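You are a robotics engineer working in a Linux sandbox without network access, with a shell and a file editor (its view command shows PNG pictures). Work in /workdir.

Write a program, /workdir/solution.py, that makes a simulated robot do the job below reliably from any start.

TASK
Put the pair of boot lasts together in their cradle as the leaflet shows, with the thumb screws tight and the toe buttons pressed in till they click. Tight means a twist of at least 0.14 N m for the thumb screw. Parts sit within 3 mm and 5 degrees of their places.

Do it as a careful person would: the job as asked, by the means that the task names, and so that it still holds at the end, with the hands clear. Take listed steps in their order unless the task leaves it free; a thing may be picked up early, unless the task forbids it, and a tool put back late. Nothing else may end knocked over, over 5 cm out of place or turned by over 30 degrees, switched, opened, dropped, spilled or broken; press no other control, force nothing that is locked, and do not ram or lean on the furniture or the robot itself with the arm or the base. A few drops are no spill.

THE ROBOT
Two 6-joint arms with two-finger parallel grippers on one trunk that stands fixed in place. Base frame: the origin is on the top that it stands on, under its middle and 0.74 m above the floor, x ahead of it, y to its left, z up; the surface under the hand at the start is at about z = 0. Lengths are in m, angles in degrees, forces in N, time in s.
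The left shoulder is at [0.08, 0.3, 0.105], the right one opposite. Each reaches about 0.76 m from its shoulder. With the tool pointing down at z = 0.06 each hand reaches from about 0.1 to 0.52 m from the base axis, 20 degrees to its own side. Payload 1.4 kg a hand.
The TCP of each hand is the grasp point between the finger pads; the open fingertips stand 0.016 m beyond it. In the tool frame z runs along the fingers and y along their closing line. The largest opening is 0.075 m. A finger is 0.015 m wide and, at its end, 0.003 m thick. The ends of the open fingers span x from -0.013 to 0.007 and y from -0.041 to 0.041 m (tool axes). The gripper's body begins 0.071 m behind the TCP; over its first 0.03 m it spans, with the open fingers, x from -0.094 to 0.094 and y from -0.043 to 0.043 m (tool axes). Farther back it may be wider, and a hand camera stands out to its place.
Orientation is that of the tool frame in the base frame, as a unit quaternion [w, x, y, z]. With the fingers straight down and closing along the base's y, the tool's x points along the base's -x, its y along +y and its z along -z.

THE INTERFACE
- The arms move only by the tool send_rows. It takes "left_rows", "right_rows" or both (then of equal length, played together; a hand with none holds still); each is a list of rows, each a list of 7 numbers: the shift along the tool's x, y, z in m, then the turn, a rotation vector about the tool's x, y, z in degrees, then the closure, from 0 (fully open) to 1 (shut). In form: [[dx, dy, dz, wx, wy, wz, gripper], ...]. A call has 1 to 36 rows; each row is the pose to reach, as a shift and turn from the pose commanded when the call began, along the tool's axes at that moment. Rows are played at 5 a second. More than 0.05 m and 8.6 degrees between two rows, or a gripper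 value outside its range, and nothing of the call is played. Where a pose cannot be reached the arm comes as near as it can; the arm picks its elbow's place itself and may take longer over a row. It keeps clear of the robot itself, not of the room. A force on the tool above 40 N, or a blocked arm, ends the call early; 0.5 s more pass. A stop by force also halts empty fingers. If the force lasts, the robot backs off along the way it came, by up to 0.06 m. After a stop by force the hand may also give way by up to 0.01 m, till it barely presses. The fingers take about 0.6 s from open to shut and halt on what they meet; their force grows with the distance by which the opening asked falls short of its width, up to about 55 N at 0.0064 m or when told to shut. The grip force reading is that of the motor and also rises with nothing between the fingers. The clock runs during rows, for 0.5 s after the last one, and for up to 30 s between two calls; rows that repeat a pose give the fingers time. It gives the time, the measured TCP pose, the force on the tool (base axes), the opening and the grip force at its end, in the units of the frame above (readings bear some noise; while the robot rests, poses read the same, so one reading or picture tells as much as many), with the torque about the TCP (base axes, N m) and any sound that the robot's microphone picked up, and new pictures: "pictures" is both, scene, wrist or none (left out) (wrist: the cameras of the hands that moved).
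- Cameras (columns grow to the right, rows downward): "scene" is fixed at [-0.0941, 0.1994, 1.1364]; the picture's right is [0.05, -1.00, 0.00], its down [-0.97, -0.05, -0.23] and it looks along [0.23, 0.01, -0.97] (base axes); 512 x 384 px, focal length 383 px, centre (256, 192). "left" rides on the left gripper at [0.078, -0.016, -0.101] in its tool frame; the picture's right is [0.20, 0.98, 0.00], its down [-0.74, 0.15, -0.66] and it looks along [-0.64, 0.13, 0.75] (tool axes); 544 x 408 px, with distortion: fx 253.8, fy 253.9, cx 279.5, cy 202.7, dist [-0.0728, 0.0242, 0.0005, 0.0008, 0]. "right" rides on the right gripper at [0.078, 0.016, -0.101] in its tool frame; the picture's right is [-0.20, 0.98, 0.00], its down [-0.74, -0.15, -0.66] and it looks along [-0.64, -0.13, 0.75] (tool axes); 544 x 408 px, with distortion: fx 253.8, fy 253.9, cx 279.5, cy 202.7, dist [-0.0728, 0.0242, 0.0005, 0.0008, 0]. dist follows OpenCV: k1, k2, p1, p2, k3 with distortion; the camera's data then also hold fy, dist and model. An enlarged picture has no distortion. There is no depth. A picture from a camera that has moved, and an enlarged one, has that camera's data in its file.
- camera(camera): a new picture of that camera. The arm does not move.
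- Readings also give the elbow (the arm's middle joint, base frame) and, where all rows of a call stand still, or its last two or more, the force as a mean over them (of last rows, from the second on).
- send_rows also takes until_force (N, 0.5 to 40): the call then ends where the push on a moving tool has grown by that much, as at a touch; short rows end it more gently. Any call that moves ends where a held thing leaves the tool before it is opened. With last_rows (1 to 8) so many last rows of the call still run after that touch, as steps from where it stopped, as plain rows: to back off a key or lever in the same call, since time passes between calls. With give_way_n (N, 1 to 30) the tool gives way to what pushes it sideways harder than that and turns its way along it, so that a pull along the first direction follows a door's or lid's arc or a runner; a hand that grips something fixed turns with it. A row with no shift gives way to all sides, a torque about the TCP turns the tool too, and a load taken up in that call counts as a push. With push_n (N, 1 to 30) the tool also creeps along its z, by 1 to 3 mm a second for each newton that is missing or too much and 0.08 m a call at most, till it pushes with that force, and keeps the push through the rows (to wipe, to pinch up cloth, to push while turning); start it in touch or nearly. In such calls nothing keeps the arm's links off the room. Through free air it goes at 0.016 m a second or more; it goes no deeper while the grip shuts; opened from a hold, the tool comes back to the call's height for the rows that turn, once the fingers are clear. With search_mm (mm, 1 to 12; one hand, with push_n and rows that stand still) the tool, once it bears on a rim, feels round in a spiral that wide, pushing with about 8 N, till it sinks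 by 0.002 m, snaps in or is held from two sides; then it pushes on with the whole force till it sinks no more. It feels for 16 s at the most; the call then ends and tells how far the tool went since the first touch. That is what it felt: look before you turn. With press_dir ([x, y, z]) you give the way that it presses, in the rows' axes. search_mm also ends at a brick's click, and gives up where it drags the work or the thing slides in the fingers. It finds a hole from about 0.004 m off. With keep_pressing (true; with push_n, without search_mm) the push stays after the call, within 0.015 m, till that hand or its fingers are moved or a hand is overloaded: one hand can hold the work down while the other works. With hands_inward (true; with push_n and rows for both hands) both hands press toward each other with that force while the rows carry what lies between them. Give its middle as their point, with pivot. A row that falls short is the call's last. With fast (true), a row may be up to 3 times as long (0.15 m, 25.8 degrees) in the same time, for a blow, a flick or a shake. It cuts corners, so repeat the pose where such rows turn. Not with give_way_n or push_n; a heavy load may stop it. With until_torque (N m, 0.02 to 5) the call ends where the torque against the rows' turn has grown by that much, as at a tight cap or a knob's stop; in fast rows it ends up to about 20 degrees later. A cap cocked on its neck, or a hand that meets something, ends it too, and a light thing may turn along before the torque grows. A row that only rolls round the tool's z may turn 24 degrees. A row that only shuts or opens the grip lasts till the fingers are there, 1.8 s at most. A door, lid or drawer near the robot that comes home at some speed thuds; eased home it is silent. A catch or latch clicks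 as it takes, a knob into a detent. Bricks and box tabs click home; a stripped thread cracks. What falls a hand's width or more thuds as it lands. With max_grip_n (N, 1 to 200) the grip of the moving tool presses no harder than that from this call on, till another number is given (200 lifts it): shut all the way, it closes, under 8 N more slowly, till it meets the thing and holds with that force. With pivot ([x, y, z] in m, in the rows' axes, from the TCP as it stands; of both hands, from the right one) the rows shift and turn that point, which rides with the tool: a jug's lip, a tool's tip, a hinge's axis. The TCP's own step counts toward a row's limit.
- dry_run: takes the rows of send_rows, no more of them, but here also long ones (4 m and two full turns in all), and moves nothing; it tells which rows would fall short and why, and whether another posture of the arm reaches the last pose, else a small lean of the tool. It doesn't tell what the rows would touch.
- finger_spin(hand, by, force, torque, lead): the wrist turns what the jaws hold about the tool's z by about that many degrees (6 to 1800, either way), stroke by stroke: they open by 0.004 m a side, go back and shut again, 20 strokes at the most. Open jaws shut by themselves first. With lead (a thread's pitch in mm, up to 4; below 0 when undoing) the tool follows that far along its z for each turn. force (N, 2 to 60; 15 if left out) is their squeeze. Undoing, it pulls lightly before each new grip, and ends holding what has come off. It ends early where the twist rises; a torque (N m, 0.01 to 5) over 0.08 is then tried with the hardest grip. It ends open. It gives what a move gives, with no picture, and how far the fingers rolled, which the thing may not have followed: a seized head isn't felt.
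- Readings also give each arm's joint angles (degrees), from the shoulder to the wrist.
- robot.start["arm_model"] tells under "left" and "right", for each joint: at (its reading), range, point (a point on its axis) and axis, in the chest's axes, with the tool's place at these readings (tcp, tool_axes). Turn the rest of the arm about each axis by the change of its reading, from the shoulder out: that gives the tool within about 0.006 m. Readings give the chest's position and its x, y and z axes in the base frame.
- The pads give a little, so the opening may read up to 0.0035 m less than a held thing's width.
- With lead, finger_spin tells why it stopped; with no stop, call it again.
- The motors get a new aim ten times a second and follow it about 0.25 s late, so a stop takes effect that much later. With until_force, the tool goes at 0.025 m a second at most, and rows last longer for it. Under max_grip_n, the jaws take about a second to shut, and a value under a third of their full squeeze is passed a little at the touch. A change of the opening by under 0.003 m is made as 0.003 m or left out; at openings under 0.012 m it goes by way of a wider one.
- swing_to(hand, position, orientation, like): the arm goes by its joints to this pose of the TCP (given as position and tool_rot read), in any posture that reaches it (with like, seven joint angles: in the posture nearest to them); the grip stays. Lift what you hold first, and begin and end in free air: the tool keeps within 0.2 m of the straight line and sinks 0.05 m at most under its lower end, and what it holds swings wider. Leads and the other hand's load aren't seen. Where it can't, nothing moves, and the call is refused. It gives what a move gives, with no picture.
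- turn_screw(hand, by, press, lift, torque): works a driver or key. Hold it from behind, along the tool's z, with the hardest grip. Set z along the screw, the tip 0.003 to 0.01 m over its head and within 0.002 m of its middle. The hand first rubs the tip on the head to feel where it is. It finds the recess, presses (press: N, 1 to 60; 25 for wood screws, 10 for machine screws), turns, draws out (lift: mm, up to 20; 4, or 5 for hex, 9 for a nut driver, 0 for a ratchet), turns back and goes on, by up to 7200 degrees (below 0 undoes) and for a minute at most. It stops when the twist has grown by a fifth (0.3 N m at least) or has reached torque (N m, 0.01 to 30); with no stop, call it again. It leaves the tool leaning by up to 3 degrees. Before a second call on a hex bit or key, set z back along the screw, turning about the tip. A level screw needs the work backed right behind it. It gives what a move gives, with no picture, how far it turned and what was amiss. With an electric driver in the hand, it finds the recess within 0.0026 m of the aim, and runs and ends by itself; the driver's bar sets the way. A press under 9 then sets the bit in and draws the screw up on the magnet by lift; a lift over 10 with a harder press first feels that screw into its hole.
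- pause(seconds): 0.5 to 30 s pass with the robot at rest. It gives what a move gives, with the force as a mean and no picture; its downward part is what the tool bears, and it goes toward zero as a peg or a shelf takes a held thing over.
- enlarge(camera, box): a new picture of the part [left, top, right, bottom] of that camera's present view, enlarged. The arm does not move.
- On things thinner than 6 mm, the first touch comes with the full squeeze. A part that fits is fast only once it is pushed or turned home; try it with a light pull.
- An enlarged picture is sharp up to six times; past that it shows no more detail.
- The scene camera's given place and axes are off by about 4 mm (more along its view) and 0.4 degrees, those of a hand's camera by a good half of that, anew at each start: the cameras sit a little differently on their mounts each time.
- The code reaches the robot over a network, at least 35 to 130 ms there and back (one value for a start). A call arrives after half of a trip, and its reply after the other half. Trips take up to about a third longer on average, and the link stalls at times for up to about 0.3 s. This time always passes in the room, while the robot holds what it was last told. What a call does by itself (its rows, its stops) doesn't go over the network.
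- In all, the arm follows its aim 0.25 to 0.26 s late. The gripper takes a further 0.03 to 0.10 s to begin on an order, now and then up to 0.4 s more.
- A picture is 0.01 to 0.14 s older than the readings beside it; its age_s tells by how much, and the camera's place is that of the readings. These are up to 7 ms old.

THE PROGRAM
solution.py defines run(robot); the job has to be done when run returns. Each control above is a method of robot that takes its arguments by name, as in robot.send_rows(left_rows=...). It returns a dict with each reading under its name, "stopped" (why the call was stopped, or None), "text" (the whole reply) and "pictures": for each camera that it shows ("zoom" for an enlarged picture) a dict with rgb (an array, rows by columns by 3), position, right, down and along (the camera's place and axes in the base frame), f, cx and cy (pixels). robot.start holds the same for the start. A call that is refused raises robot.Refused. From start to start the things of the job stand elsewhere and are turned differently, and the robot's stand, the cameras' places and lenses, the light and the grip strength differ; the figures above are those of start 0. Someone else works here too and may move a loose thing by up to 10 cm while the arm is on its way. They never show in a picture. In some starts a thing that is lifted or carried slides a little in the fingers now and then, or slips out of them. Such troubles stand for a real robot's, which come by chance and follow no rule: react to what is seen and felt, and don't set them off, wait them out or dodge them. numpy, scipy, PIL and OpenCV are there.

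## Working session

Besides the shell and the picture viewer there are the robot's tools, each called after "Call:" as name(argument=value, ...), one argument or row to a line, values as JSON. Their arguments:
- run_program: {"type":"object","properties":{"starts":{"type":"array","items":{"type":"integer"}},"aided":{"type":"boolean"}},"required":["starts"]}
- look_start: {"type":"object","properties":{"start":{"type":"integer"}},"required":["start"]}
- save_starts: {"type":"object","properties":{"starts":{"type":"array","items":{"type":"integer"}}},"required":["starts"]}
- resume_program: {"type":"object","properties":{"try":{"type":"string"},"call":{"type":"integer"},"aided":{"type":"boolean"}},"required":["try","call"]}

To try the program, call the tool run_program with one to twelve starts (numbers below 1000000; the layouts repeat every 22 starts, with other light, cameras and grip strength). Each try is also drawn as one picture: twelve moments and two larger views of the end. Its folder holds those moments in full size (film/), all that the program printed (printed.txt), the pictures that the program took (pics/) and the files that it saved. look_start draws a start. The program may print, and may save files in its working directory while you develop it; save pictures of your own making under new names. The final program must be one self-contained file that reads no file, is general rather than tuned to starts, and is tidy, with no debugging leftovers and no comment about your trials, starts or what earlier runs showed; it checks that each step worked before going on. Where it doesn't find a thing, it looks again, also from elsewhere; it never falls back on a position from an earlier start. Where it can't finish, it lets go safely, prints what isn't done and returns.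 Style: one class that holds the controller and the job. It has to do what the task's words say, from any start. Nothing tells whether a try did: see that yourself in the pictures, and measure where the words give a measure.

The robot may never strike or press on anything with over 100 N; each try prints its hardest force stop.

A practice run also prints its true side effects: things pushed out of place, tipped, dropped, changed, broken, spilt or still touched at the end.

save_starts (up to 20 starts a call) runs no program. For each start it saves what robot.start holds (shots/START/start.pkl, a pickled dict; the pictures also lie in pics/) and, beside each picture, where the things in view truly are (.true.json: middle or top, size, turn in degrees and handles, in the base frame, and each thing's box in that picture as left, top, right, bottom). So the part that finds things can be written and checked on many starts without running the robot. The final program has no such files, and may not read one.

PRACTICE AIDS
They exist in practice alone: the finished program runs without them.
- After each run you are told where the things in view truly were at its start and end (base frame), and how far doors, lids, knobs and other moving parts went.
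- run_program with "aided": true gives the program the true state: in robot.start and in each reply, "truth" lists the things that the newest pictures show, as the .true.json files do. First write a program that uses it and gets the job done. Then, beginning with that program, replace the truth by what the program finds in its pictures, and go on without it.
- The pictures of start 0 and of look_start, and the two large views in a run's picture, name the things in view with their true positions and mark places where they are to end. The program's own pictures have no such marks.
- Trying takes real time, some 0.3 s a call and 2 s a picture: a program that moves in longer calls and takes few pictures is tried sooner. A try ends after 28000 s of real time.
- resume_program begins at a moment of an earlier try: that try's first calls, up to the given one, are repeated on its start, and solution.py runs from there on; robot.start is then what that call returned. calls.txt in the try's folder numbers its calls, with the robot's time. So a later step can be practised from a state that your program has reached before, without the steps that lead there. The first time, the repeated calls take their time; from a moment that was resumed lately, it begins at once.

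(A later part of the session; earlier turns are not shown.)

```bash
cd /workdir; cat src/a_kin.py src/b_shapes.py
```

```text
"""Assemble a pair of boot lasts in their cradle.

The hand cameras find the parts by fitting edge models to the pictures. The same fits feed a Kalman filter that
learns how the arms truly stand, so that every grasp and every fit is aimed by sight. Lengths are in metres and
joint angles in degrees, except in the tables of shapes, which are in millimetres. Poses are 4 x 4 matrices.
"""
from types import SimpleNamespace as Record

import cv2
import numpy as np
from scipy.spatial import cKDTree
from scipy.spatial.transform import Rotation

MM = 1e-3
DEGREE = np.pi / 180

# ---------------------------------------------------------------------------------------------------- geometry

X, Y, Z = range(3)


def pose(rotation=np.eye(3), position=(0, 0, 0)):
    position = np.asarray(position, float)
    out = np.zeros(np.broadcast_shapes(rotation.shape[:-2], position.shape[:-1]) + (4, 4))
    out[..., :3, :3], out[..., :3, 3], out[..., 3, 3] = rotation, position, 1
    return out


def shift(x, y, z):
    return pose(position=np.stack(np.broadcast_arrays(x, y, z), -1))


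def turn(axis, degrees):
    angle = np.radians(np.asarray(degrees, float))
    i, j = (axis + 1) % 3, (axis + 2) % 3
    out = np.zeros(angle.shape + (4, 4))
    out[..., axis, axis] = out[..., 3, 3] = 1
    out[..., i, i] = out[..., j, j] = np.cos(angle)
    out[..., j, i], out[..., i, j] = np.sin(angle), -np.sin(angle)
    return out


def inverse(frame):
    back = np.swapaxes(frame[..., :3, :3], -1, -2)
    return pose(back, -(back @ frame[..., :3, 3:])[..., 0])


def apply(frame, points):
    """Points (n x 3) carried by one pose, or by each of a stack of poses."""
    return points @ np.swapaxes(frame[..., :3, :3], -1, -2) + frame[..., None, :3, 3]


def norm(vectors):
    return np.linalg.norm(vectors, axis=-1)


def unit(vectors):
    return vectors / (norm(vectors)[..., None] + 1e-15)


def rotation_vector(frame):
    return Rotation.from_matrix(frame[..., :3, :3]).as_rotvec()


def from_twist(twist):
    return pose(Rotation.from_rotvec(twist[..., 3:]).as_matrix(), twist[..., :3])


def to_twist(frame):
    return np.concatenate([frame[..., :3, 3], rotation_vector(frame)], -1)


def twist_map(frame):
    """The matrix that takes a small twist given in a frame to the twist in that frame's parent."""
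    out = np.kron(np.eye(2), frame[:3, :3])
    out[:3, 3:] = np.cross(frame[:3, 3], frame[:3, :3].T).T
    return out


def blend(start, end, shares):
    """Poses on the straight way from one pose to another."""
    return start @ from_twist(np.multiply.outer(shares, to_twist(inverse(start) @ end)))


def level(frame, height):
    """The upright pose at that height with the same place and heading."""
    return shift(*frame[:2, 3], height) @ turn(Z, np.degrees(np.arctan2(frame[1, 0], frame[0, 0])))


def spread(lengths, angles):
    """Covariance of a twist from its standard deviations in millimetres and degrees."""
    return np.diag(np.r_[np.broadcast_to(lengths, 3) * MM, np.broadcast_to(angles, 3) * DEGREE] ** 2)


def grid(*axes):
    return np.stack(np.meshgrid(*axes, indexing='ij'), -1).reshape(-1, len(axes))


def thin(points, cell):
    """One point for each cube of the given size."""
    keys = np.round(points / cell).astype(np.int64) @ [1 << 40, 1 << 20, 1]
    return points[np.unique(keys, return_index=True)[1]]


# -------------------------------------------------------------------------------------------------- the robot

SIDES = {'left': 1, 'right': -1}
LOWEST = np.array([-148., -88, 2, -88, 2, -118])
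HIGHEST = np.array([173., 118, 175, 88, 178, 118])
DOWN = np.diag([-1., 1, -1, 1])
WRIST_TO_TCP = np.array([0.044, 0, 0.1663])
FULL_OPENING = 0.075


def shoulder(side):
    return np.array([0.06, 0.3 * side, 0.105])


def links(side, q, foot=np.eye(4)):
    """Frames of the six links, each at its joint, and of the tool; q may be a stack of postures."""
    q = np.asarray(q, float)
    steps = (shift(*shoulder(side)) @ turn(Z, -side * q[..., 0]), shift(0.02, 0, 0) @ turn(Y, q[..., 1]),
             shift(0, 0, 0.264) @ turn(Y, q[..., 2] - 90), shift(0.245, 0, 0.06) @ turn(Y, q[..., 3] - 90),
             shift(0, 0, -0.074) @ turn(X, side * (q[..., 4] - 90)), turn(Z, side * q[..., 5]),
             DOWN @ shift(*WRIST_TO_TCP))
    frames = [foot @ steps[0]]
    for step in steps[1:]:
        frames.append(frames[-1] @ step)
    return frames


def tool_pose(side, q, foot=np.eye(4)):
    return links(side, q, foot)[-1]


def joint_lines(side, frames):
    """A point on each joint's axis, and that axis."""
    axes = [sign * frame[..., :3, axis] for frame, axis, sign in zip(frames, (Z, Y, Y, Y, X, Z),
                                                                   (-side, 1, 1, 1, side, side))]
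    return np.stack([frame[..., :3, 3] for frame in frames[:6]], -2), np.stack(axes, -2)


def weight_torques(side, q):
    """Rough torque of the arm's own weight about each joint, in N m."""
    frames = links(side, q)
    points, axes = joint_lines(side, frames)
    masses = np.array([0, 1.3, 1.0, 0.45, 0.4, 0.6])
    ends = np.concatenate([points[..., 1:, :], apply(frames[5], np.array([[0, 0, -0.14]]))], -2)
    beyond = np.triu(np.ones((6, 6))) * masses
    levers = beyond @ ((points + ends) / 2) - beyond.sum(1)[:, None] * points
    return np.sum(axes * np.cross(levers, [0, 0, -9.81]), -1)


def posture(side, tool):
    """Joint angles, elbow up, for a tool pose or a stack of them; NaN where the arm is too short."""
    wrist = tool[..., :3, 3] - tool[..., :3, :3] @ WRIST_TO_TCP - shoulder(side)
    yaw = np.degrees(np.arctan2(wrist[..., 1], wrist[..., 0]))
    local = turn(Z, -yaw) @ tool @ DOWN
    roll = np.degrees(np.arcsin(np.clip(-local[..., 1, 2], -1, 1)))
    pitch = np.arctan2(local[..., 0, 2], local[..., 2, 2])
    spin = np.degrees(np.arctan2(local[..., 1, 0], local[..., 1, 1]))
    out = np.hypot(wrist[..., 0], wrist[..., 1]) - 0.02 + 0.074 * np.sin(pitch)
    up = wrist[..., 2] + 0.074 * np.cos(pitch)
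    upper, lower, span = 0.264, np.hypot(0.245, 0.06), np.hypot(out, up)
    with np.errstate(invalid='ignore'):
        lean = np.arctan2(out, up) - np.arccos((upper ** 2 + span ** 2 - lower ** 2) / (2 * upper * span))
        bend = np.pi + np.arctan2(0.06, 0.245) - np.arccos((upper ** 2 + lower ** 2 - span ** 2) / (2 * upper * lower))
    return np.stack([-side * yaw, lean / DEGREE, bend / DEGREE, (pitch - lean - bend) / DEGREE + 180,
                     90 + side * roll, side * spin], -1)


def camera_mount(side):
    along = unit(np.array([-0.6433, 0.1333 * side, 0.7539]))
    right = np.array([0.2028 * side, 0.9792, 0])
    right = unit(right - along * (right @ along))
    return pose(np.c_[right, np.cross(along, right), along], [0.078, -0.0163 * side, -0.1005])


# ----------------------------------------------------------------------------------------------------- shapes

# Cross-sections of the left last: distance from the heel, height, then the left and the right flank at LEVELS.
LEVELS = np.array([0, 0.07, 0.18, 0.32, 0.48, 0.64, 0.78, 0.9, 0.97, 1])
SECTIONS = np.array("""
      0.0 45.9    4.2   4.3   4.4   4.3   4.0   3.5   3.0   2.5   2.1   1.9
                 -4.2  -4.3  -4.3  -4.2  -3.8  -3.3  -2.8  -2.3  -2.0  -1.7
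      3.8 77.4   12.8  13.4  13.8  13.6  12.5  10.8   9.1   7.5   6.5   5.9
                -12.6 -13.3 -13.7 -13.4 -12.3 -10.7  -9.0  -7.4  -6.4  -5.9
     15.0 98.0   23.1  24.4  25.0  24.5  22.9  20.1  17.1  14.3  12.3  11.1
                -23.0 -24.3 -25.0 -24.5 -22.8 -20.0 -17.0 -14.3 -12.3 -11.1
     35.0 98.0   28.5  30.4  31.2  30.6  28.4  25.0  21.1  17.7  15.3  13.8
                -28.3 -30.2 -31.0 -30.4 -28.2 -24.8 -21.0 -17.6 -15.2 -13.7
     60.6 98.0   29.3  31.2  32.1  31.4  29.2  25.7  21.8  18.2  15.8  14.2
                -28.4 -30.3 -31.0 -30.4 -28.1 -24.7 -21.1 -17.7 -15.4 -13.7
     88.2 98.0   30.3  32.4  33.3  32.8  30.3  26.7  22.5  19.0  16.5  14.7
                -27.4 -29.3 -30.1 -29.7 -27.5 -24.1 -20.4 -17.2 -14.9 -13.3
    103.3 98.0   32.6  34.3  35.4  34.9  32.4  28.3  24.1  20.2  17.5  15.7
                -27.1 -28.8 -30.1 -29.7 -27.5 -23.8 -20.1 -16.8 -14.6 -13.3
    115.1 97.9   34.4  36.5  37.3  36.5  34.0  29.9  25.4  21.4  18.5  16.6
                -27.2 -29.3 -30.1 -29.6 -27.5 -24.2 -20.5 -17.2 -14.9 -13.3
    137.0 84.7   38.7  40.6  41.1  40.4  37.9  34.4  29.3  24.3  20.4  17.9
                -30.6 -32.5 -33.0 -32.4 -30.4 -27.6 -23.4 -19.3 -16.2 -14.2
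    155.1 72.8   43.1  44.8  45.3  44.4  41.8  37.8  32.8  26.6  21.2  17.7
                -36.1 -37.6 -38.1 -37.4 -35.3 -31.9 -27.5 -22.0 -17.3 -14.4
    171.2 61.9   45.1  46.6  47.1  46.3  43.9  40.1  34.7  27.2  20.1  15.3
                -41.1 -42.6 -42.9 -42.2 -40.0 -36.5 -31.7 -24.7 -18.2 -13.8
    190.6 49.3   44.1  45.5  45.9  45.3  43.1  39.8  34.4  26.6  18.8  14.0
                -45.4 -46.7 -47.0 -46.3 -44.0 -40.3 -34.9 -27.5 -20.0 -15.6
    215.5 39.2   40.3  41.5  41.9  41.3  39.5  36.4  31.8  24.9  17.9  13.8
                -44.1 -45.5 -45.9 -45.2 -43.1 -39.7 -34.7 -27.5 -20.2 -15.8
    240.2 33.3   31.7  32.7  33.0  32.6  31.1  28.7  25.2  19.8  14.4  11.2
                -38.6 -39.6 -40.0 -39.4 -37.6 -34.6 -30.5 -24.4 -18.3 -14.5
    257.3 28.7   20.8  21.6  21.8  21.6  20.6  18.8  16.4  12.5   8.5   6.2
                -28.9 -29.6 -29.7 -29.3 -28.0 -25.7 -22.5 -17.8 -13.2 -10.3
    267.1 22.0   10.8  11.1  11.3  11.2  10.6   9.7   8.4   6.4   4.3   3.2
                -16.9 -17.2 -17.2 -16.9 -16.0 -14.5 -12.7  -9.9  -7.2  -5.5
    270.3 16.3    3.5   3.4   3.3   3.1   2.9   2.6   2.1   1.6   1.1   0.9
                 -5.5  -5.3  -4.9  -4.5  -4.0  -3.3  -2.4  -1.3  -0.4   0.2
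""".split(), float).reshape(-1, 22)
DECK, CROWN, WALL, SLOT, JOINT, STEP = 50, 98, 88.2, 115, 137, 171.2
BORE, SCREW_HOLE, SOCKET, SOCKET_FLOOR = 37, 101, 220.3, 34.3
MIDDLES = {'heel': 66, 'fore': 192, 'instep': 126}

# The cradle: half its length and width, its heights, one pocket's outline and where a last's heel lies in it.
PLATE, PLATE_TOP, POCKET_FLOOR = np.array([148, 120]), 12, 5
POCKET = np.array([
    (-135.3, 52), (-131.5, 39.5), (-122, 27), (-104.5, 17), (-80, 11.3), (-55, 10), (-35, 14.3), (-20, 18.7),
    (-2, 23.7), (20, 26.7), (48, 26.7), (75, 26), (100, 25.7), (120.5, 31.7), (132, 43), (136, 52.5), (136, 63),
    (132, 72.5), (120.5, 83.5), (100, 89.5), (75, 90.5), (48, 91.7), (20, 95.7), (-2, 99.5), (-20, 103.3),
    (-35, 105.3), (-55, 104.3), (-80, 100.3), (-104.5, 91.5), (-122, 80), (-131.5, 70), (-135.3, 62)])
HEEL_IN_CRADLE = (135.3, 58)

# Turned parts: radius and height from the tip up, with the origin in the middle of the head.
PROFILES = {'screw': [(2.2, -59), (2.9, -58), (2.9, -6), (10.2, -6), (11, -5.2), (11, 5), (10, 6)],
            'thimble': [(6, -38), (7, -37), (7, -4), (10.5, -4), (10.5, 3.3), (9.8, 4)],
            'button': [(2.8, -13), (3.8, -12), (3.8, -6), (7, -6), (7, 4), (5, 6)]}
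THIMBLE_BORE = 5.2


def circle(x, y, z, radius, corners=20):
    angles = np.arange(corners) * 2 * np.pi / corners
    return np.c_[x + radius * np.cos(angles), y + radius * np.sin(angles), np.broadcast_to(z, corners)]


def rectangle(x0, x1, y0, y1, z):
    return np.array([(x0, y0, z), (x1, y0, z), (x1, y1, z), (x0, y1, z)], float)


def closed(line):
    return np.r_[line, line[:1]]


def flank(along, side, low=0.0, high=CROWN):
    row = np.array([np.interp(along, SECTIONS[:, 0], column) for column in SECTIONS.T])
    heights = low + LEVELS * (min(high, row[1]) - low)
    widths = np.interp(heights, LEVELS * row[1], row[2:12] if side > 0 else row[12:])
    return np.c_[np.full(len(LEVELS), along), widths, heights]


def loft(stations, low=0.0, high=CROWN):
    return np.array([np.r_[flank(along, 1, low, high), flank(along, -1, low, high)[::-1]] for along in stations])


def ridges(rings, columns=(0, 9, 10, 19)):
    return [rings[:, column] for column in columns]


def heel_model():
    back, front = loft(SECTIONS[:6, 0]), loft([WALL, SLOT], high=DECK)
    skins = [back, front]
    lines = ridges(back, (0, 19)) + ridges(back[2:], (9, 10)) + ridges(front) + [
        back[2, 9:11], back[0, [0, 19]], closed(loft([WALL], DECK)[0]), closed(circle(BORE, 0, CROWN, 7.4)),
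        closed(circle(SCREW_HOLE, 0, DECK, 3.3, 12)), closed(rectangle(SLOT, SLOT, -13.5, 13.5, DECK)[1:3])]
    for side in (1, -1):
        outer = [flank(along, side, high=DECK) for along in (SLOT, JOINT)]
        cheek = np.array([np.r_[edge, edge[::-1] * [1, 0, 1] + [0, side * width, 0]]
                          for edge, width in zip(outer, (13.5, 7.95))])
        skins.append(cheek)
        lines += ridges(cheek) + [closed(cheek[1]), cheek[0, [10, 19]]]
    return skins, lines


def instep_model():
    body = loft([WALL + 0.1, *SECTIONS[6:10, 0], STEP - 0.5], low=DECK)
    return [body], ridges(body, (0, 19)) + ridges(body[:3], (9, 10)) + [
        closed(body[0]), closed(body[-1]), closed(circle(SCREW_HOLE, 0, CROWN, 3.6, 12))]


def fore_model():
    deck, toe = loft([JOINT + 0.1, SECTIONS[9, 0], STEP], high=DECK), loft(SECTIONS[10:, 0])
    tenon = np.array([[(JOINT, neck, z), (end, wide, z), (end, -wide, z), (JOINT, -neck, z)] for z, end, neck, wide in
                      ((0, 115.1, 7.5, 13), (44.3, 115.1, 7.5, 13), (48.9, 116.9, 5.7, 10.8))])
    dowel = np.array([circle(153.3, 1.9, z, radius, 10) for z, radius in ((DECK, 3.2), (56.3, 3.2), (59.9, 2.2))])
    rim = circle(SOCKET, 0, 0, 11)
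    rim[:, 2] = np.interp(rim[:, 0], SECTIONS[:, 0], SECTIONS[:, 1]) + 0.6
    return [deck, toe, tenon, dowel], ridges(deck) + ridges(toe, (0, 19)) + ridges(tenon, range(4)) + [
        closed(deck[0]), toe[-1, [0, 19]], closed(loft([STEP], DECK)[0]), tenon[0], tenon[2], closed(dowel[2]),
        closed(rim)]


def turned_model(kind):
    body = np.array([circle(0, 0, z, radius) for radius, z in PROFILES[kind]])
    rims = (0, 3, -1)
    bore = [closed(circle(0, 0, body[-1, 0, 2], THIMBLE_BORE))] if kind == 'thimble' else []
    return [body], [closed(body[i]) for i in rims] + bore


def triangles_of(rings):
    """Outward triangles of a closed skin over a stack of rings."""
    after = np.roll(rings, -1, 1)
    faces = [np.stack([rings[:-1], after[:-1], after[1:]], -2), np.stack([rings[:-1], after[1:], rings[1:]], -2)]
    for cap in (rings[0, ::-1], rings[-1]):
        faces.append(np.stack([np.broadcast_to(cap[0], cap[2:].shape), cap[1:-1], cap[2:]], -2))
    faces = np.concatenate([face.reshape(-1, 3, 3) for face in faces])
    return faces if np.linalg.det(faces - rings.mean((0, 1))).sum() > 0 else faces[:, ::-1]


def normals_of(triangles):
    return unit(np.cross(triangles[:, 1] - triangles[:, 0], triangles[:, 2] - triangles[:, 0]))


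def segments_of(lines):
    return np.concatenate([np.stack([line[:-1], line[1:]], 1) for line in lines])


def surface_points(triangles, cell):
    weights = grid(np.linspace(0, 1, 16), np.linspace(0, 1, 16))
    weights = np.c_[weights, 1 - weights.sum(1)][weights.sum(1) < 1.001]
    return thin((weights @ triangles).reshape(-1, 3), cell)


def solid(skins, lines):
    """A shape with its triangles, its sharp edges, and its smooth edges with the normals on either side."""
    smooth, between = [], []
    for rings in skins:
        count = (len(rings) - 1) * rings.shape[1]
        facing = normals_of(triangles_of(rings))
        facing = unit(facing[:count] + facing[count:2 * count]).reshape(len(rings) - 1, -1, 3)
        smooth += [np.stack([rings[:-1], rings[1:]], -2), np.stack([rings[1:-1], np.roll(rings[1:-1], -1, 1)], -2)]
        between += [np.stack([facing, np.roll(facing, 1, 1)], -2), np.stack([facing[:-1], facing[1:]], -2)]
    triangles = np.concatenate([triangles_of(rings) for rings in skins])
    points = surface_points(triangles, 3.5 * MM)
    return Record(triangles=triangles, sharp=segments_of(lines), points=points, sparse=thin(points, 12 * MM),
                  smooth=np.concatenate([edges.reshape(-1, 2, 3) for edges in smooth]),
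                  between=np.concatenate([pairs.reshape(-1, 2, 3) for pairs in between]))


def origin_in_last(kind):
    return np.array([MIDDLES[kind], 0, DECK if kind == 'instep' else 0])


def part_shape(kind, side=1):
    """The shape of a part; a block of the last has its origin in the middle of its sole and x toward the toe."""
    if kind in PROFILES:
        (skins, lines), origin = turned_model(kind), 0
    else:
        skins, lines = {'heel': heel_model, 'fore': fore_model, 'instep': instep_model}[kind]()
        origin = origin_in_last(kind)
    return solid(*([(piece - origin) * [MM, side * MM, MM] for piece in pieces] for pieces in (skins, lines)))


def in_pocket(places):
    """Which of these places (n x 2, in the cradle's frame) lie within a pocket."""
    outline = POCKET.astype(np.float32)
    return np.array([cv2.pointPolygonTest(outline, (x / MM, abs(y) / MM), False) > 0 for x, y in places], bool)


def cradle_shape():
    (x, y), top = PLATE * MM, PLATE_TOP * MM
    slab = np.array([rectangle(-x, x, -y, y, z) for z in (0, POCKET_FLOOR * MM)])
    rims = [rectangle(-x, x, -y, y, top)]
    rims += [np.c_[POCKET[::-side] * [MM, side * MM], np.full(len(POCKET), top)] for side in (1, -1)]
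    upper = segments_of([closed(rim) for rim in rims])
    lower = upper.copy()
    lower[:4, :, 2], lower[4:, :, 2] = 0, POCKET_FLOOR * MM
    places = grid(np.linspace(-x, x, 75), np.linspace(-y, y, 61))
    points = np.c_[places, np.where(in_pocket(places), POCKET_FLOOR * MM, top)]
    return Record(triangles=triangles_of(slab), upper=upper, lower=lower, points=points, sparse=thin(points, 0.02),
                  outward=unit(np.cross(upper[:, 1] - upper[:, 0], [0, 0, 1])))


def gripper_triangles(opening):
    """The fingers and the gripper's body in the tool frame, as far as they block the hand's camera."""
    half = opening / MM / 2
    finger = np.array([rectangle(back, front, half - 0.5, half + thickness, z) for z, back, front, thickness in (
        (17, -5, 8, 4), (-14, -40, 9, 14), (-45, -80, 10, 24), (-71, -92, 10, 29))])
    body = np.array([rectangle(-92, 18, -half - 38, half + 38, z) for z in (-70, -100)])
    return np.concatenate([triangles_of(rings * MM) for rings in (finger, finger * [1, -1, 1], body)])


def hand_spheres(side, opening):
    """Spheres (x, y, z, radius) in the tool frame that cover the hand and its camera."""
    half = opening / MM / 2
    rows = ((14, 2, (-2, 1.5, 5)), (9, 3, (4, -2, -8)), (2, 4, (3, -6, -15)), (-8, 6, (1, -12, -24)),
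            (-20, 8, (-1, -18, -36)), (-34, 11, (-4, -28, -52)), (-48, 10, (-80,)), (-58, 14, (-7, -40, -76)))
    fingers = [(x, sign * (half + radius), z, radius) for z, radius, xs in rows for x in xs for sign in (1, -1)]
    body = [(x, y, -86, 22) for x in (-12, -44, -74) for y in (-25, 25)]
    return np.array(fingers + body + [(-44, 0, -120, 37), (85, -16 * side, -108, 21), (40, -8 * side, -115, 14)]) * MM


# Spheres that stand for the blocks where they may hide something.
BULK = {'heel': np.array([(-30, 0, 30, 38), (-10, 0, 70, 36), (35, 0, 25, 38)]) * MM,
        'fore': np.array([(-25, 0, 18, 44), (25, 0, 8, 42)]) * MM, 'instep': np.array([(-8, 0, 14, 38)]) * MM}

# Spheres that cover the upper arm, the forearm and the wrist, by link.
ARM_SPHERES = {1: np.array([(0, 0, z, 44) for z in (140, 200, 264)]) * MM,
               2: np.array([(x, 0, 60, radius) for x, radius in ((45, 45), (115, 33), (180, 33), (245, 42))]) * MM,
               3: np.array([(0, 0, -74, 40), (52, 0, -65, 36)]) * MM}


def sphere_points(spheres):
    directions = unit(grid(*[np.linspace(-1, 1, 6)] * 3))
    return thin((spheres[:, None, :3] + spheres[:, None, 3:] * directions).reshape(-1, 3), 8 * MM)


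def stand_points():
    """The feet of the two arms and the camera post between them."""
    spheres = [(-0.27 * z, 0, z, 0.022) for z in np.arange(0.1, 0.7, 0.025)]
    spheres += [(0, 0, z, 0.047) for z in (0, 0.025, 0.05, 0.07)]
    spheres += [(0.06, 0.3 * side, z, 0.04) for side in (1, -1) for z in (0, 0.025, 0.05, 0.08, 0.105)]
    plates = [grid(np.linspace(0.024, 0.096, 13), side * np.linspace(0.2, 0.4, 34), [0.003]) for side in (1, -1)]
    return np.concatenate([sphere_points(np.array(spheres))] + plates)
```

```bash
cd /workdir; cat src/c_vision.py
```

```text
# ----------------------------------------------------------------------------------------------------- vision

# The cells of the maps of the table, and the heights at which room is mapped and blocks are sought.
CELL = 8 * MM
CELLS = np.stack(np.meshgrid(np.arange(-0.12, 0.72, CELL), np.arange(-0.75, 0.9, CELL), 0, indexing='ij'), -1)[:, :, 0]
PLACES = CELLS[6:-10:3, ::3].reshape(-1, 3)
ROOM_LEVELS = np.array([2, 14, 26, 38, 50]) * MM
BLOCK_LEVELS = np.array([8, 28, 55, 82]) * MM


def layers(heights):
    return CELLS + np.multiply.outer(heights, [0, 0, 1])[:, None, None]


def footprint(points):
    """The cells under these points and next to them."""
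    mask = np.zeros(CELLS.shape[:2], np.uint8)
    cells = np.round((points[:, :2] - CELLS[0, 0, :2]) / CELL).clip(0, np.array(mask.shape) - 1)
    mask[tuple(cells.astype(int).T)] = 1
    return cv2.dilate(mask, np.ones((3, 3))) > 0


def make_view(picture):
    """An undistorted picture with its edge features and its reported camera pose."""
    rgb = picture['rgb']
    centre = np.array([picture['cx'], picture['cy']]) - 0.5
    if 'dist' in picture:
        bent, straight = (np.array([[picture['f'], 0, centre[0]], [0, fy, centre[1]], [0, 0, 1]])
                          for fy in (picture['fy'], picture['f']))
        maps = cv2.initUndistortRectifyMap(bent, np.array(picture['dist'], float), None, straight,
                                           rgb.shape[1::-1], cv2.CV_32FC1)
        rgb = cv2.remap(rgb, *maps, cv2.INTER_CUBIC, borderMode=cv2.BORDER_REPLICATE)
    axes = Rotation.from_matrix(np.c_[picture['right'], picture['down'], picture['along']]).as_matrix()
    return Record(rgb=cv2.GaussianBlur(rgb, (0, 0), 0.7), focal=picture['f'], centre=centre, tints={},
                  size=np.array(rgb.shape[1::-1]), reported=pose(axes, picture['position']))


def project(view, points):
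    """Pixels of points in the camera's frame; those behind the camera fall far outside."""
    depth = points[..., 2:]
    return np.where(depth > 0.02, view.focal * points[..., :2] / np.maximum(depth, 0.02) + view.centre, -1e4)


def in_picture(view, pixels, border=3):
    return np.all((pixels >= border) & (pixels < view.size - 1 - border), -1)


def sample(image, pixels):
    """Image values at pixels (rows x columns x 2)."""
    return cv2.remap(image, pixels.astype(np.float32), None, cv2.INTER_LINEAR, borderMode=cv2.BORDER_REPLICATE)


def ramp(values, zero, one):
    return np.clip((values - zero) / (one - zero), 0, 1)


def shades(view):
    """Logarithms of red over green and of blue over green, which depend little on shadow, and of the brightness."""
    logs = np.log(view.rgb.astype(np.float32) + 8)
    return np.stack([logs[..., 0] - logs[..., 1], logs[..., 2] - logs[..., 1], logs[..., 1]], -1)


def tint(view, name):
    """How well each pixel fits a material's colour, from 0 to 255; colours are judged against the table's."""
    if name not in view.tints:
        red, blue, light = np.moveaxis(shades(view) - np.float32(view.source.table), -1, 0)
        rules = {'table': lambda: ramp(np.hypot(red, 0.85 * blue), 0.06, 0.04) * ramp(light, -1.1, -0.9),
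                 'green': lambda: ramp(red, -0.05, -0.15) * ramp(blue, -0.1, -0.3),
                 'brown': lambda: ramp(red, 0.05, 0.1) * ramp(red, 0.4, 0.3) * ramp(abs(blue + 0.08), 0.25, 0.17),
                 'red': lambda: ramp(red, 0.35, 0.5) * ramp(blue + 0.25 * red, -0.05, 0.1),
                 'blue': lambda: ramp(blue - red, 0.4, 0.6),
                 'brass': lambda: ramp(blue, -0.3, -0.55) * ramp(red, -0.02, 0.08) * ramp(red, 0.6, 0.45),
                 'pale': lambda: ramp(blue, -0.02, 0.04) * ramp(light, -0.5, -0.3),
                 'steel': lambda: np.ones_like(red),
                 'hollow': lambda: ramp(cv2.morphologyEx(light, cv2.MORPH_BLACKHAT, np.ones((27, 27))), 0.45, 0.75)}
        view.tints[name] = np.round(255 * rules[name]()).astype(np.uint8)
    return view.tints[name]


def ground(view):
    """How well each pixel fits the table or the cradle."""
    return np.maximum(tint(view, 'table'), tint(view, 'brown'))


def silhouette(view, triangles):
    """The pixels that triangles in the camera's frame cover."""
    mask = np.zeros(view.size[::-1], np.uint8)
    for corners in np.round(project(view, triangles[triangles[..., 2].min(1) > 0.021])).astype(np.int32):
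        cv2.fillConvexPoly(mask, corners, 255)
    return mask


def seen_at(view, image, points):
    """Values from 0 to 1 that an image of the view has at points of the room; 0 outside it."""
    pixels = project(view, apply(inverse(view.camera), points.reshape(-1, 3)))
    columns, rows = np.round(pixels).clip(0, view.size - 1).astype(int).T
    return (in_picture(view, pixels, 1) * image[rows, columns] / np.float32(255)).reshape(points.shape[:-1])


def at_height(view, pixel, height):
    """Where the ray through a pixel comes down to a height; far off if it doesn't."""
    ray = view.camera[:3, :3] @ np.r_[(pixel - view.centre) / view.focal, 1]
    return view.camera[:3, 3] + ray * (view.camera[2, 3] - height) / max(-ray[2], 0.01)


def best_matches(maps, weights, points, yaws):
    """Match a template, given by points with x, y and the number of a map, to maps of the table.

    Yields the places where it matches, best first; for each a list of scores and poses over the yaws, best first.
    """
    scores, half = [], int(norm(points[:, :2]).max() / CELL) + 2
    for yaw in yaws:
        cells = np.round(points[:, :2] @ turn(Z, yaw)[:2, :2].T / CELL).astype(int) + half
        kernels = np.zeros((len(maps), 2 * half + 1, 2 * half + 1), np.float32)
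        np.add.at(kernels, (points[:, 2].astype(int), *cells.T), weights)
        scores.append(sum(cv2.filter2D(layer, -1, kernel, borderType=cv2.BORDER_CONSTANT)
                          for layer, kernel in zip(maps, kernels) if kernel.any()))
    scores, cells = np.reshape(scores, (len(yaws), -1)), CELLS.reshape(-1, 3)
    for _ in range(4):
        distances = norm(cells - cells[scores.max(0).argmax()])
        near = np.flatnonzero(distances < 0.04)
        best = near[scores[:, near].argmax(1)]
        yield sorted([(row[i], shift(*cells[i]) @ turn(Z, yaw)) for row, i, yaw in zip(scores, best, yaws)],
                     key=lambda match: -match[0])
        scores[:, distances < 0.07] = -1


def block_template(shape):
    """Points within a block at each of BLOCK_LEVELS, and points just outside it, with their weights."""
    points, weights, step = [], [], CELL / 2
    places = grid(*[np.arange(-0.1, 0.1, step)] * 2)
    for level, height in enumerate(BLOCK_LEVELS):
        solid_there = shape.points[shape.points[:, 2] > height, :2]
        distance = cKDTree(np.r_[solid_there, [[9, 9]]]).query(places)[0]
        below = cKDTree(shape.points[:, :2]).query(places)[0]
        inside, outside = distance < 2.5 * MM, (distance > 7 * MM) & (below < 0.015)
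        points.append(np.c_[places, np.full(len(places), level)][inside | outside])
        weights.append(np.where(inside, 1, -0.5)[inside | outside])
    weights = np.concatenate(weights)
    return weights / weights.clip(0).sum(), np.concatenate(points)


def hidden(points, triangles, slack=1.2 * MM):
    """Which points the triangles hide; both are in the camera's frame."""
    normals = np.cross(triangles[:, 1] - triangles[:, 0], triangles[:, 2] - triangles[:, 0])
    offsets = np.sum(normals * triangles[:, 0], 1)
    facing = offsets < -1e-12
    triangles, normals, offsets = triangles[facing], normals[facing], offsets[facing]
    rays = unit(points).astype(np.float32)
    within = np.ones((len(points), len(triangles)), bool)
    for corner in range(3):
        within &= rays @ unit(np.cross(triangles[:, corner], triangles[:, corner - 2])).T.astype(np.float32) < 1e-5
    ray, face = np.nonzero(within)
    distance = offsets[face] / np.minimum(np.sum(rays[ray] * normals[face], 1), -1e-20)
    out = np.zeros(len(points), bool)
    out[ray[distance < norm(points[ray]) - slack]] = True
    return out


def cradle_edges(shape, eye, focal):
    """The cradle's rims, and the feet of those walls that show wide enough."""
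    to_eye = eye - shape.upper[:, 0]
    ahead = np.sum(shape.outward * to_eye, 1)
    width = focal * ahead * (shape.upper[:, 0, 2] - shape.lower[:, 0, 2]) / norm(to_eye) ** 2
    outer = np.arange(len(width)) < 4
    return np.r_[shape.upper[(width < 0) | (width > 3)], shape.lower[(width > 3) | (outer & (width >= 0))]]


def outline(view, thing, place, blockers):
    """Points on the edges that a thing shows at this place in the camera's frame, and the edges' directions."""
    shape, eye = thing.shape, inverse(place)[:3, 3]
    if thing.kind == 'cradle':
        edges = cradle_edges(shape, eye, view.focal)
        lift = np.zeros((len(edges), 3))
    else:
        facing = np.sum(shape.between * (eye - shape.smooth.mean(1))[:, None], -1) > 0
        rim = facing[:, 0] != facing[:, 1]
        edges = np.r_[shape.sharp, shape.smooth[rim]]
        lift = np.r_[np.zeros((len(shape.sharp), 3)), shape.between[rim].sum(1) * 0.1 * MM]
    ends = apply(place, edges)
    lengths = np.minimum(view.focal * norm(np.cross(unit(ends[:, 0]), unit(ends[:, 1]))), 1000)
    total = np.cumsum(lengths)
    marks = np.arange(0.5, total[-1], np.clip(total[-1] / 700, 2, 7))
    edge = np.searchsorted(total, marks)
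    directions = edges[edge, 1] - edges[edge, 0]
    points = edges[edge, 1] - directions * ((total[edge] - marks) / lengths[edge])[:, None]
    seen = apply(place, points + lift[edge])
    shown = in_picture(view, project(view, seen))
    shown[shown] = ~hidden(seen[shown], np.r_[apply(place, shape.triangles), blockers])
    return points[shown], unit(directions[shown])


def edge_geometry(view, place, points, directions):
    """Pixels of edge points, the edges' normals in the picture, and how a twist moves the edges along them."""
    seen = apply(place, points)
    pixels = project(view, seen)
    normals = unit(project(view, seen + 1e-4 * directions @ place[:3, :3].T) - pixels)[:, ::-1] * [1, -1]
    slopes = view.focal / seen[:, 2:] * np.c_[normals, -np.sum(normals * seen[:, :2], 1) / seen[:, 2]]
    return pixels, normals, np.c_[slopes, np.cross(seen, slopes)]


def edge_strength(view, thing, points, pixels, normals, reach):
    """Contrast along each normal, and how far the thing's colour borders on it."""
    across = pixels[:, None] + np.arange(-reach - 2, reach + 3)[:, None] * normals[:, None]
    along = normals[:, None, ::-1] * [1, -1]
    red, green, blue = np.moveaxis(sum(sample(view.rgb, across + k * along) / 3.0 for k in (-1.3, 0, 1.3)), -1, 0)
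    features = np.stack([(red + green + blue) / 3, 2 * (green - red), 1.2 * (green - blue)], -1)
    light = cv2.blur(features[..., 0], (9, 1))[:, 2:-2] + 15
    colour = sample(tint(view, thing.colour), across) / 255
    colour = np.maximum(colour[:, :-4], colour[:, 4:])
    if thing.kind == 'screw':
        colour[points[:, 2] < -6.5 * MM] = 1
    return norm(features[:, 3:-1] - features[:, 1:-3]) / light, 0.25 + 0.75 * colour


DRAWS = np.r_[np.zeros((1, 6)), np.random.default_rng(0).normal(size=(1200, 6))]
FEWEST_EDGE_POINTS = 16


def search_edges(view, thing, place, doubt, blockers):
    """The place within the doubt that puts most of the outline on edges, found from coarse to fine."""
    limit = np.inf
    for _ in range(5):
        points, directions = outline(view, thing, place, blockers)
        if len(points) < FEWEST_EDGE_POINTS:
            break
        step = 1 + len(points) // 220
        points, directions = points[::step], directions[::step]
        pixels, normals, motion = edge_geometry(view, place, points, directions)
        narrowed = np.linalg.inv(np.linalg.inv(doubt) + motion.T @ motion / len(points) / limit ** 2)
        twists = DRAWS @ np.linalg.cholesky((narrowed + narrowed.T) / 2).T
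        offsets = motion @ twists.T
        scatter = offsets.std()
        if scatter < 1:
            break
        reach = int(min(3 * scatter + 3, 90))
        contrast, colour = edge_strength(view, thing, points, pixels, normals, reach)
        scores = (np.minimum(contrast / 0.2, 1) * colour).astype(np.float32)
        scores = cv2.dilate(scores, np.ones((1, 1 + 2 * int(scatter / 6)), np.uint8))
        scores = cv2.GaussianBlur(scores, (0, 1), max(0.7, scatter / 6))
        scores -= scores.mean(1, keepdims=True)
        scores[:, [0, -1]] = 0
        columns = np.clip(np.round(offsets).astype(int) + reach, 0, 2 * reach)
        place = from_twist(twists[np.take_along_axis(scores, columns, 1).sum(0).argmax()]) @ place
        limit = scatter / 4.5
    return place


def fit_edges(view, thing, expected, doubt, blockers):
    """Fit a thing's outline to the picture, near the place expected in the camera's frame.

    Gives the place, what the edges tell about a twist of it (information and pull), and the share that matched.
    """
    place = search_edges(view, thing, expected, doubt, blockers)
    prior = np.linalg.inv(doubt)
    for widening in (2.5, 1.4, 1):
        points, directions = outline(view, thing, place, blockers)
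        if len(points) < FEWEST_EDGE_POINTS:
            return None
        pixels, normals, motion = edge_geometry(view, place, points, directions)
        tolerance = max(0.8, 0.3 * MM * view.focal / np.median(apply(place, points)[:, 2]))
        reach = int(2 * tolerance * widening + 2)
        contrast, colour = edge_strength(view, thing, points, pixels, normals, reach)
        before, middle, after = contrast[:, :-2], contrast[:, 1:-1], contrast[:, 2:]
        steps = np.arange(1 - reach, reach)
        worth = (middle >= before) * (middle > after) * ramp(middle, 0.02, 0.11) * colour[:, 1:-1]
        best = np.arange(len(points)), np.argmax(worth * middle ** 0.3 * np.exp(-2 * (steps / reach) ** 2), 1)
        fraction = np.clip((before - after)[best] / np.minimum(2 * (before - 2 * middle + after)[best], -1e-6), -1, 1)
        targets = pixels + (steps[best[1]] + fraction)[:, None] * normals
        for _ in range(4):
            pixels, _, motion = edge_geometry(view, place, points, directions)
            errors = np.sum((targets - pixels) * normals, 1)
            matched = worth[best] / (1 + (errors / (1.5 * tolerance * widening)) ** 2) ** 2
            weighted = motion.T * matched / (2.5 * tolerance ** 2)
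            information, pull = weighted @ motion, weighted @ errors
            twist = np.linalg.solve(information + prior, pull + prior @ to_twist(expected @ inverse(place)))
            place, pull = from_twist(twist) @ place, pull - information @ twist
    return Record(place=place, information=information, pull=pull, share=matched.mean(), count=len(points),
                  points=points, matched=matched)
```

```bash
cd /workdir; cat src/d_state.py
```

```text
# ------------------------------------------------------------------------------------------------- the robot's job

COLOURS = {'cradle': 'brown', 'heel': 'green', 'fore': 'green', 'instep': 'green', 'screw': 'brass',
           'thimble': 'steel', 'button': None}

# Small parts: the tint that gives one away, if not its own colour, and that patch's area; how far the origin lies
# above the patch; the tilts at which the part can rest, with the patch's height. Lengths are in millimetres.
CLUES = {'screw': (None, 330), 'thimble': ('hollow', 65), 'button': (None, 200)}
PATCH_SHIFTS = {'screw': 0, 'thimble': -4, 'button': 2}
RESTS = {'screw': ((82, 11), (180, 6), (0, 62)), 'thimble': ((0, 42),), 'button': ((90, 7), (180, 8), (0, 11))}

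LEAFLET_SLOPE = 1.46
SAFE_HEIGHT = 0.11

# What is unknown of an arm, with standard deviations: for each joint its offset, its give under one N m, its play
# and a part that drifts as the arm moves; then the twists by which its foot and its camera's seat are off.
OFFSET, GIVE, PLAY, DRIFT, FOOT, SEAT = (slice(6 * i, 6 * i + 6) for i in range(6))
DRIFT_SIZE = np.array([0.12, 0.06, 0.07, 0.1, 0.12, 0.12])
ARM_DOUBT = np.r_[1, 1, 1, 2.5, 2.5, 3, 0.01, 0.1, 0.1, 0.6, 0.6, 0.01, [0.08] * 6, DRIFT_SIZE,
                  np.sqrt(np.diag(spread((1, 1, 2.5), (0.4, 0.6, 0.01)))), np.sqrt(np.diag(spread(2, 0.25)))]
USUAL_ERRORS = np.where(np.arange(36) == PLAY.start, -0.12, 0)

# By how many degrees a joint's command has to lead before the joint slips.
STICKING = 0.3

# How far the hand goes, roughly, for one degree of each joint.
JOINT_LEVERS = np.array([0.4, 0.4, 0.35, 0.25, 0.2, 0.13]) * DEGREE


class LastAssembler:
    """Drives the two arms and puts the lasts together."""

    def __init__(self, robot):
        self.robot = robot
        self.random = np.random.default_rng(0)
        self.doubt = np.zeros((0, 0))
        self.scene = Record(name='scene', errors=np.zeros(6), sightings=0,
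                            slot=self.new_slot(np.diag(spread(8, 0.4))))
        self.arms = [Record(name=name, side=side, errors=USUAL_ERRORS.copy(), slot=self.new_slot(ARM_DOUBT ** 2),
                            q=None, sense=np.zeros(6), command=None, sag=np.zeros(6), grip=0.0, opening=FULL_OPENING,
                            held=None, sightings=0) for name, side in SIDES.items()]
        self.cradle = self.new_thing('cradle', 'cradle', 0)
        self.parts = [self.new_thing(f'{name} {kind}', kind, side) for kind in
                      ('fore', 'heel', 'instep', 'screw', 'thimble', 'button') for name, side in SIDES.items()]
        for source in self.arms + [self.scene]:
            source.table, source.samples = np.array([0.06, -0.18, 4.9]), []
        self.stand = stand_points()
        self.clear = np.zeros((len(ROOM_LEVELS), *CELLS.shape[:2]), bool)
        self.no_leaflet = np.zeros(CELLS.shape[1], bool)
        self.wall, self.far, self.clutter = 0.48, 0.4, None
        self.views, self.unmapped, self.dismissed = [], [], []
        self.unsearched = np.ones(len(PLACES))
        self.note(robot.start)

    def new_slot(self, variances):
        """Room in the filter for some more unknowns."""
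        size = len(self.doubt)
        self.doubt = np.diag(np.r_[np.diag(self.doubt), variances])
        return np.arange(size, len(self.doubt))

    def new_thing(self, name, kind, side):
        return Record(name=name, kind=kind, side=side, pose=None, holder=None, seated=False,
                      shape=cradle_shape() if kind == 'cradle' else part_shape(kind, side),
                      colour=COLOURS[kind] or ('red' if side > 0 else 'blue'), slot=self.new_slot(np.ones(6)))

    # ------------------------------------------------------------------------------- what is where

    def known(self):
        return [thing for thing in [self.cradle] + self.parts if thing.pose is not None]

    def world_pose(self, thing):
        return thing.pose if thing.holder is None else self.tool(thing.holder) @ thing.pose

    def misreading(self, arm, q, sense):
        """By how much the joints truly stand off their readings."""
        errors = arm.errors
        return errors[OFFSET] + errors[GIVE] * weight_torques(arm.side, q) + errors[PLAY] * sense + errors[DRIFT]

    def true_posture(self, arm):
        return arm.q + self.misreading(arm, arm.q, arm.sense)

    def foot(self, arm):
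        return shift(*shoulder(arm.side)) @ from_twist(arm.errors[FOOT]) @ shift(*-shoulder(arm.side))

    def tool(self, arm, postures=None):
        """Where the tool truly is, now or in the given true postures."""
        return tool_pose(arm.side, self.true_posture(arm) if postures is None else postures, self.foot(arm))

    def postures(self, arm, tools):
        return posture(arm.side, inverse(self.foot(arm)) @ tools)

    def mount(self, arm):
        return camera_mount(arm.side) @ from_twist(arm.errors[SEAT])

    def note(self, reply):
        """Take in the readings of a reply; the drifting errors are forgotten as the arms move."""
        for arm in self.arms:
            q = np.delete(np.array(reply[f'{arm.name}_joint angles'], float), 2)
            arm.opening = max(0.0, reply[f'{arm.name}_opening'])
            if arm.q is not None and np.abs(q - arm.q).max() > 0.05:
                moved = q - arm.q
                arm.sense = np.clip(arm.sense + 5 * moved, -1, 1)
                kept = np.exp(-0.1 - norm(moved) / 30 - np.abs(moved) / 15)
                slot = arm.slot[DRIFT]
                arm.errors[DRIFT] *= kept
                self.doubt[slot] *= kept[:, None]
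                self.doubt[:, slot] *= kept
                self.doubt[slot, slot] += (1 - kept ** 2) * DRIFT_SIZE ** 2
            arm.q = q
        return reply

    def put(self, thing, place, lengths, angles, holder=None):
        """Start a thing's estimate anew; its doubts are in millimetres and degrees along its parent's axes."""
        thing.pose, thing.holder = place, holder
        self.doubt[thing.slot] = 0
        self.doubt[:, thing.slot] = 0
        self.loosen(thing, lengths, angles)

    def loosen(self, thing, lengths, angles):
        axes = twist_map(pose(thing.pose[:3, :3].T))
        axes[5] *= 0.001 if thing.kind in PROFILES else 1
        self.doubt[np.ix_(thing.slot, thing.slot)] += axes @ spread(lengths, angles) @ axes.T

    def view_of(self, source, picture):
        view = make_view(picture)
        view.source, view.gripper = source, np.zeros((0, 3, 3))
        if source is not self.scene:
            view.q = posture(source.side, view.reported @ inverse(camera_mount(source.side)))
            view.q = view.q if np.abs(view.q - source.q).max() < 0.6 else source.q
            view.sense, source.q = source.sense, view.q
            view.gripper = apply(inverse(self.mount(source)), gripper_triangles(source.opening))
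        view.camera = self.camera_of(view)[0]
        view.open = cv2.erode(255 - silhouette(view, view.gripper), np.ones((7, 7)))
        return view

    def camera_of(self, view):
        """Where the camera truly was, and how the filter's unknowns twist it in its own frame."""
        source, effect = view.source, np.zeros((6, len(self.doubt)))
        effect[:, source.slot[-6:]] = np.eye(6)
        if source is self.scene:
            return view.reported @ from_twist(source.errors), effect
        frames = links(source.side, view.q + self.misreading(source, view.q, view.sense), self.foot(source))
        camera = frames[-1] @ self.mount(source)
        points, axes = joint_lines(source.side, frames)
        joints = twist_map(inverse(camera)) @ np.c_[np.cross(points, axes), axes].T * DEGREE
        for block, factor in ((OFFSET, 1), (GIVE, weight_torques(source.side, view.q)), (PLAY, view.sense), (DRIFT, 1)):
            effect[:, source.slot[block]] = joints * factor
        effect[:, source.slot[FOOT]] = twist_map(inverse(camera) @ self.foot(source) @ shift(*shoulder(source.side)))
        return camera, effect

    def aim_doubt(self, view):
        """By how many degrees the camera may have pointed elsewhere."""
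        view.camera, effect = self.camera_of(view)
        return np.sqrt(np.trace(effect[3:] @ self.doubt @ effect[3:].T)) / DEGREE

    def expect(self, view, thing):
        """A thing's place in the camera's frame, and how the filter's unknowns twist it."""
        camera, effect = self.camera_of(view)
        if thing.holder is view.source:
            place = inverse(self.mount(thing.holder)) @ thing.pose
            effect[:, thing.holder.slot[:-6]] = 0
        else:
            place = inverse(camera) @ self.world_pose(thing)
        effect[:, thing.slot] = -twist_map(place)
        return place, -effect

    def blockers(self, view, thing, place):
        """Triangles, in the camera's frame, of whatever may stand between the camera and a thing."""
        toward, extent = place[:3, 3], norm(thing.shape.sparse).max()
        triangles = [view.gripper]
        for other in self.known():
            if other is not thing and other is not self.cradle:
                there = inverse(view.camera) @ self.world_pose(other)
                nearest = toward * np.clip(there[:3, 3] @ toward / (toward @ toward), 0, 1)
                if norm(there[:3, 3] - nearest) < extent + norm(other.shape.sparse).max():
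                    triangles.append(apply(there, other.shape.triangles))
        return np.concatenate(triangles)

    def absorb(self, view, thing, fit):
        """Kalman update from a fitted outline, iterated because the first corrections are large."""
        own = twist_map(fit.place)
        pixel = norm(fit.place[:3, 3]) / view.focal
        blur = 0.3 * pixel / np.sqrt(np.var(fit.points, 0).sum())
        flaws = own @ spread(0.1 + 0.1 * pixel / MM, 0.06 + blur / DEGREE * np.array(
            [1, 1, 1e3 if thing.kind in PROFILES else 0.5])) @ own.T
        flaws[:3, :3] += np.outer(fit.place[:3, 3], fit.place[:3, 3]) * (blur * (0.3 if thing.kind == 'cradle' else 1)) ** 2
        softening = np.linalg.inv(np.eye(6) + fit.information @ flaws)
        information, pull = softening @ fit.information, softening @ fit.pull
        done = np.zeros(len(self.doubt))
        for _ in range(3):
            place, effect = self.expect(view, thing)
            cross = self.doubt @ effect.T
            gain = cross @ np.linalg.inv(np.eye(6) + information @ effect @ cross)
            step = gain @ (information @ (to_twist(fit.place @ inverse(place)) + effect @ done) + pull) - done
            done += step
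            for source in self.arms + [self.scene]:
                source.errors += step[source.slot]
            for other in self.known():
                other.pose = other.pose @ from_twist(step[other.slot])
            if np.abs(step).max() < 0.2:
                break
        self.doubt -= gain @ information @ cross.T
        self.doubt = (self.doubt + self.doubt.T) / 2
        view.camera = self.camera_of(view)[0]

    def measure(self, view, thing, lengths=0.5, angles=0.4):
        """Fit a thing in a view, allowing that much beyond the filter's doubt; None if too little of it shows."""
        place, effect = self.expect(view, thing)
        if not in_picture(view, project(view, apply(place, thing.shape.sparse))).any():
            return None
        own = twist_map(place)
        doubt = 1.5 * effect @ self.doubt @ effect.T + own @ spread(lengths, angles) @ own.T
        return fit_edges(view, thing, place, doubt, self.blockers(view, thing, place))

    def try_at(self, view, thing, place, lengths, angles):
        """Fit a thing's shape near a supposed place in the room, whatever is known of the thing itself."""
        camera, effect = self.camera_of(view)
        local, own = inverse(camera) @ place, twist_map(inverse(camera) @ pose(position=place[:3, 3]))
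        doubt = effect @ self.doubt @ effect.T + own @ spread(lengths, angles) @ own.T
        return fit_edges(view, thing, local, doubt, self.blockers(view, thing, local))
```

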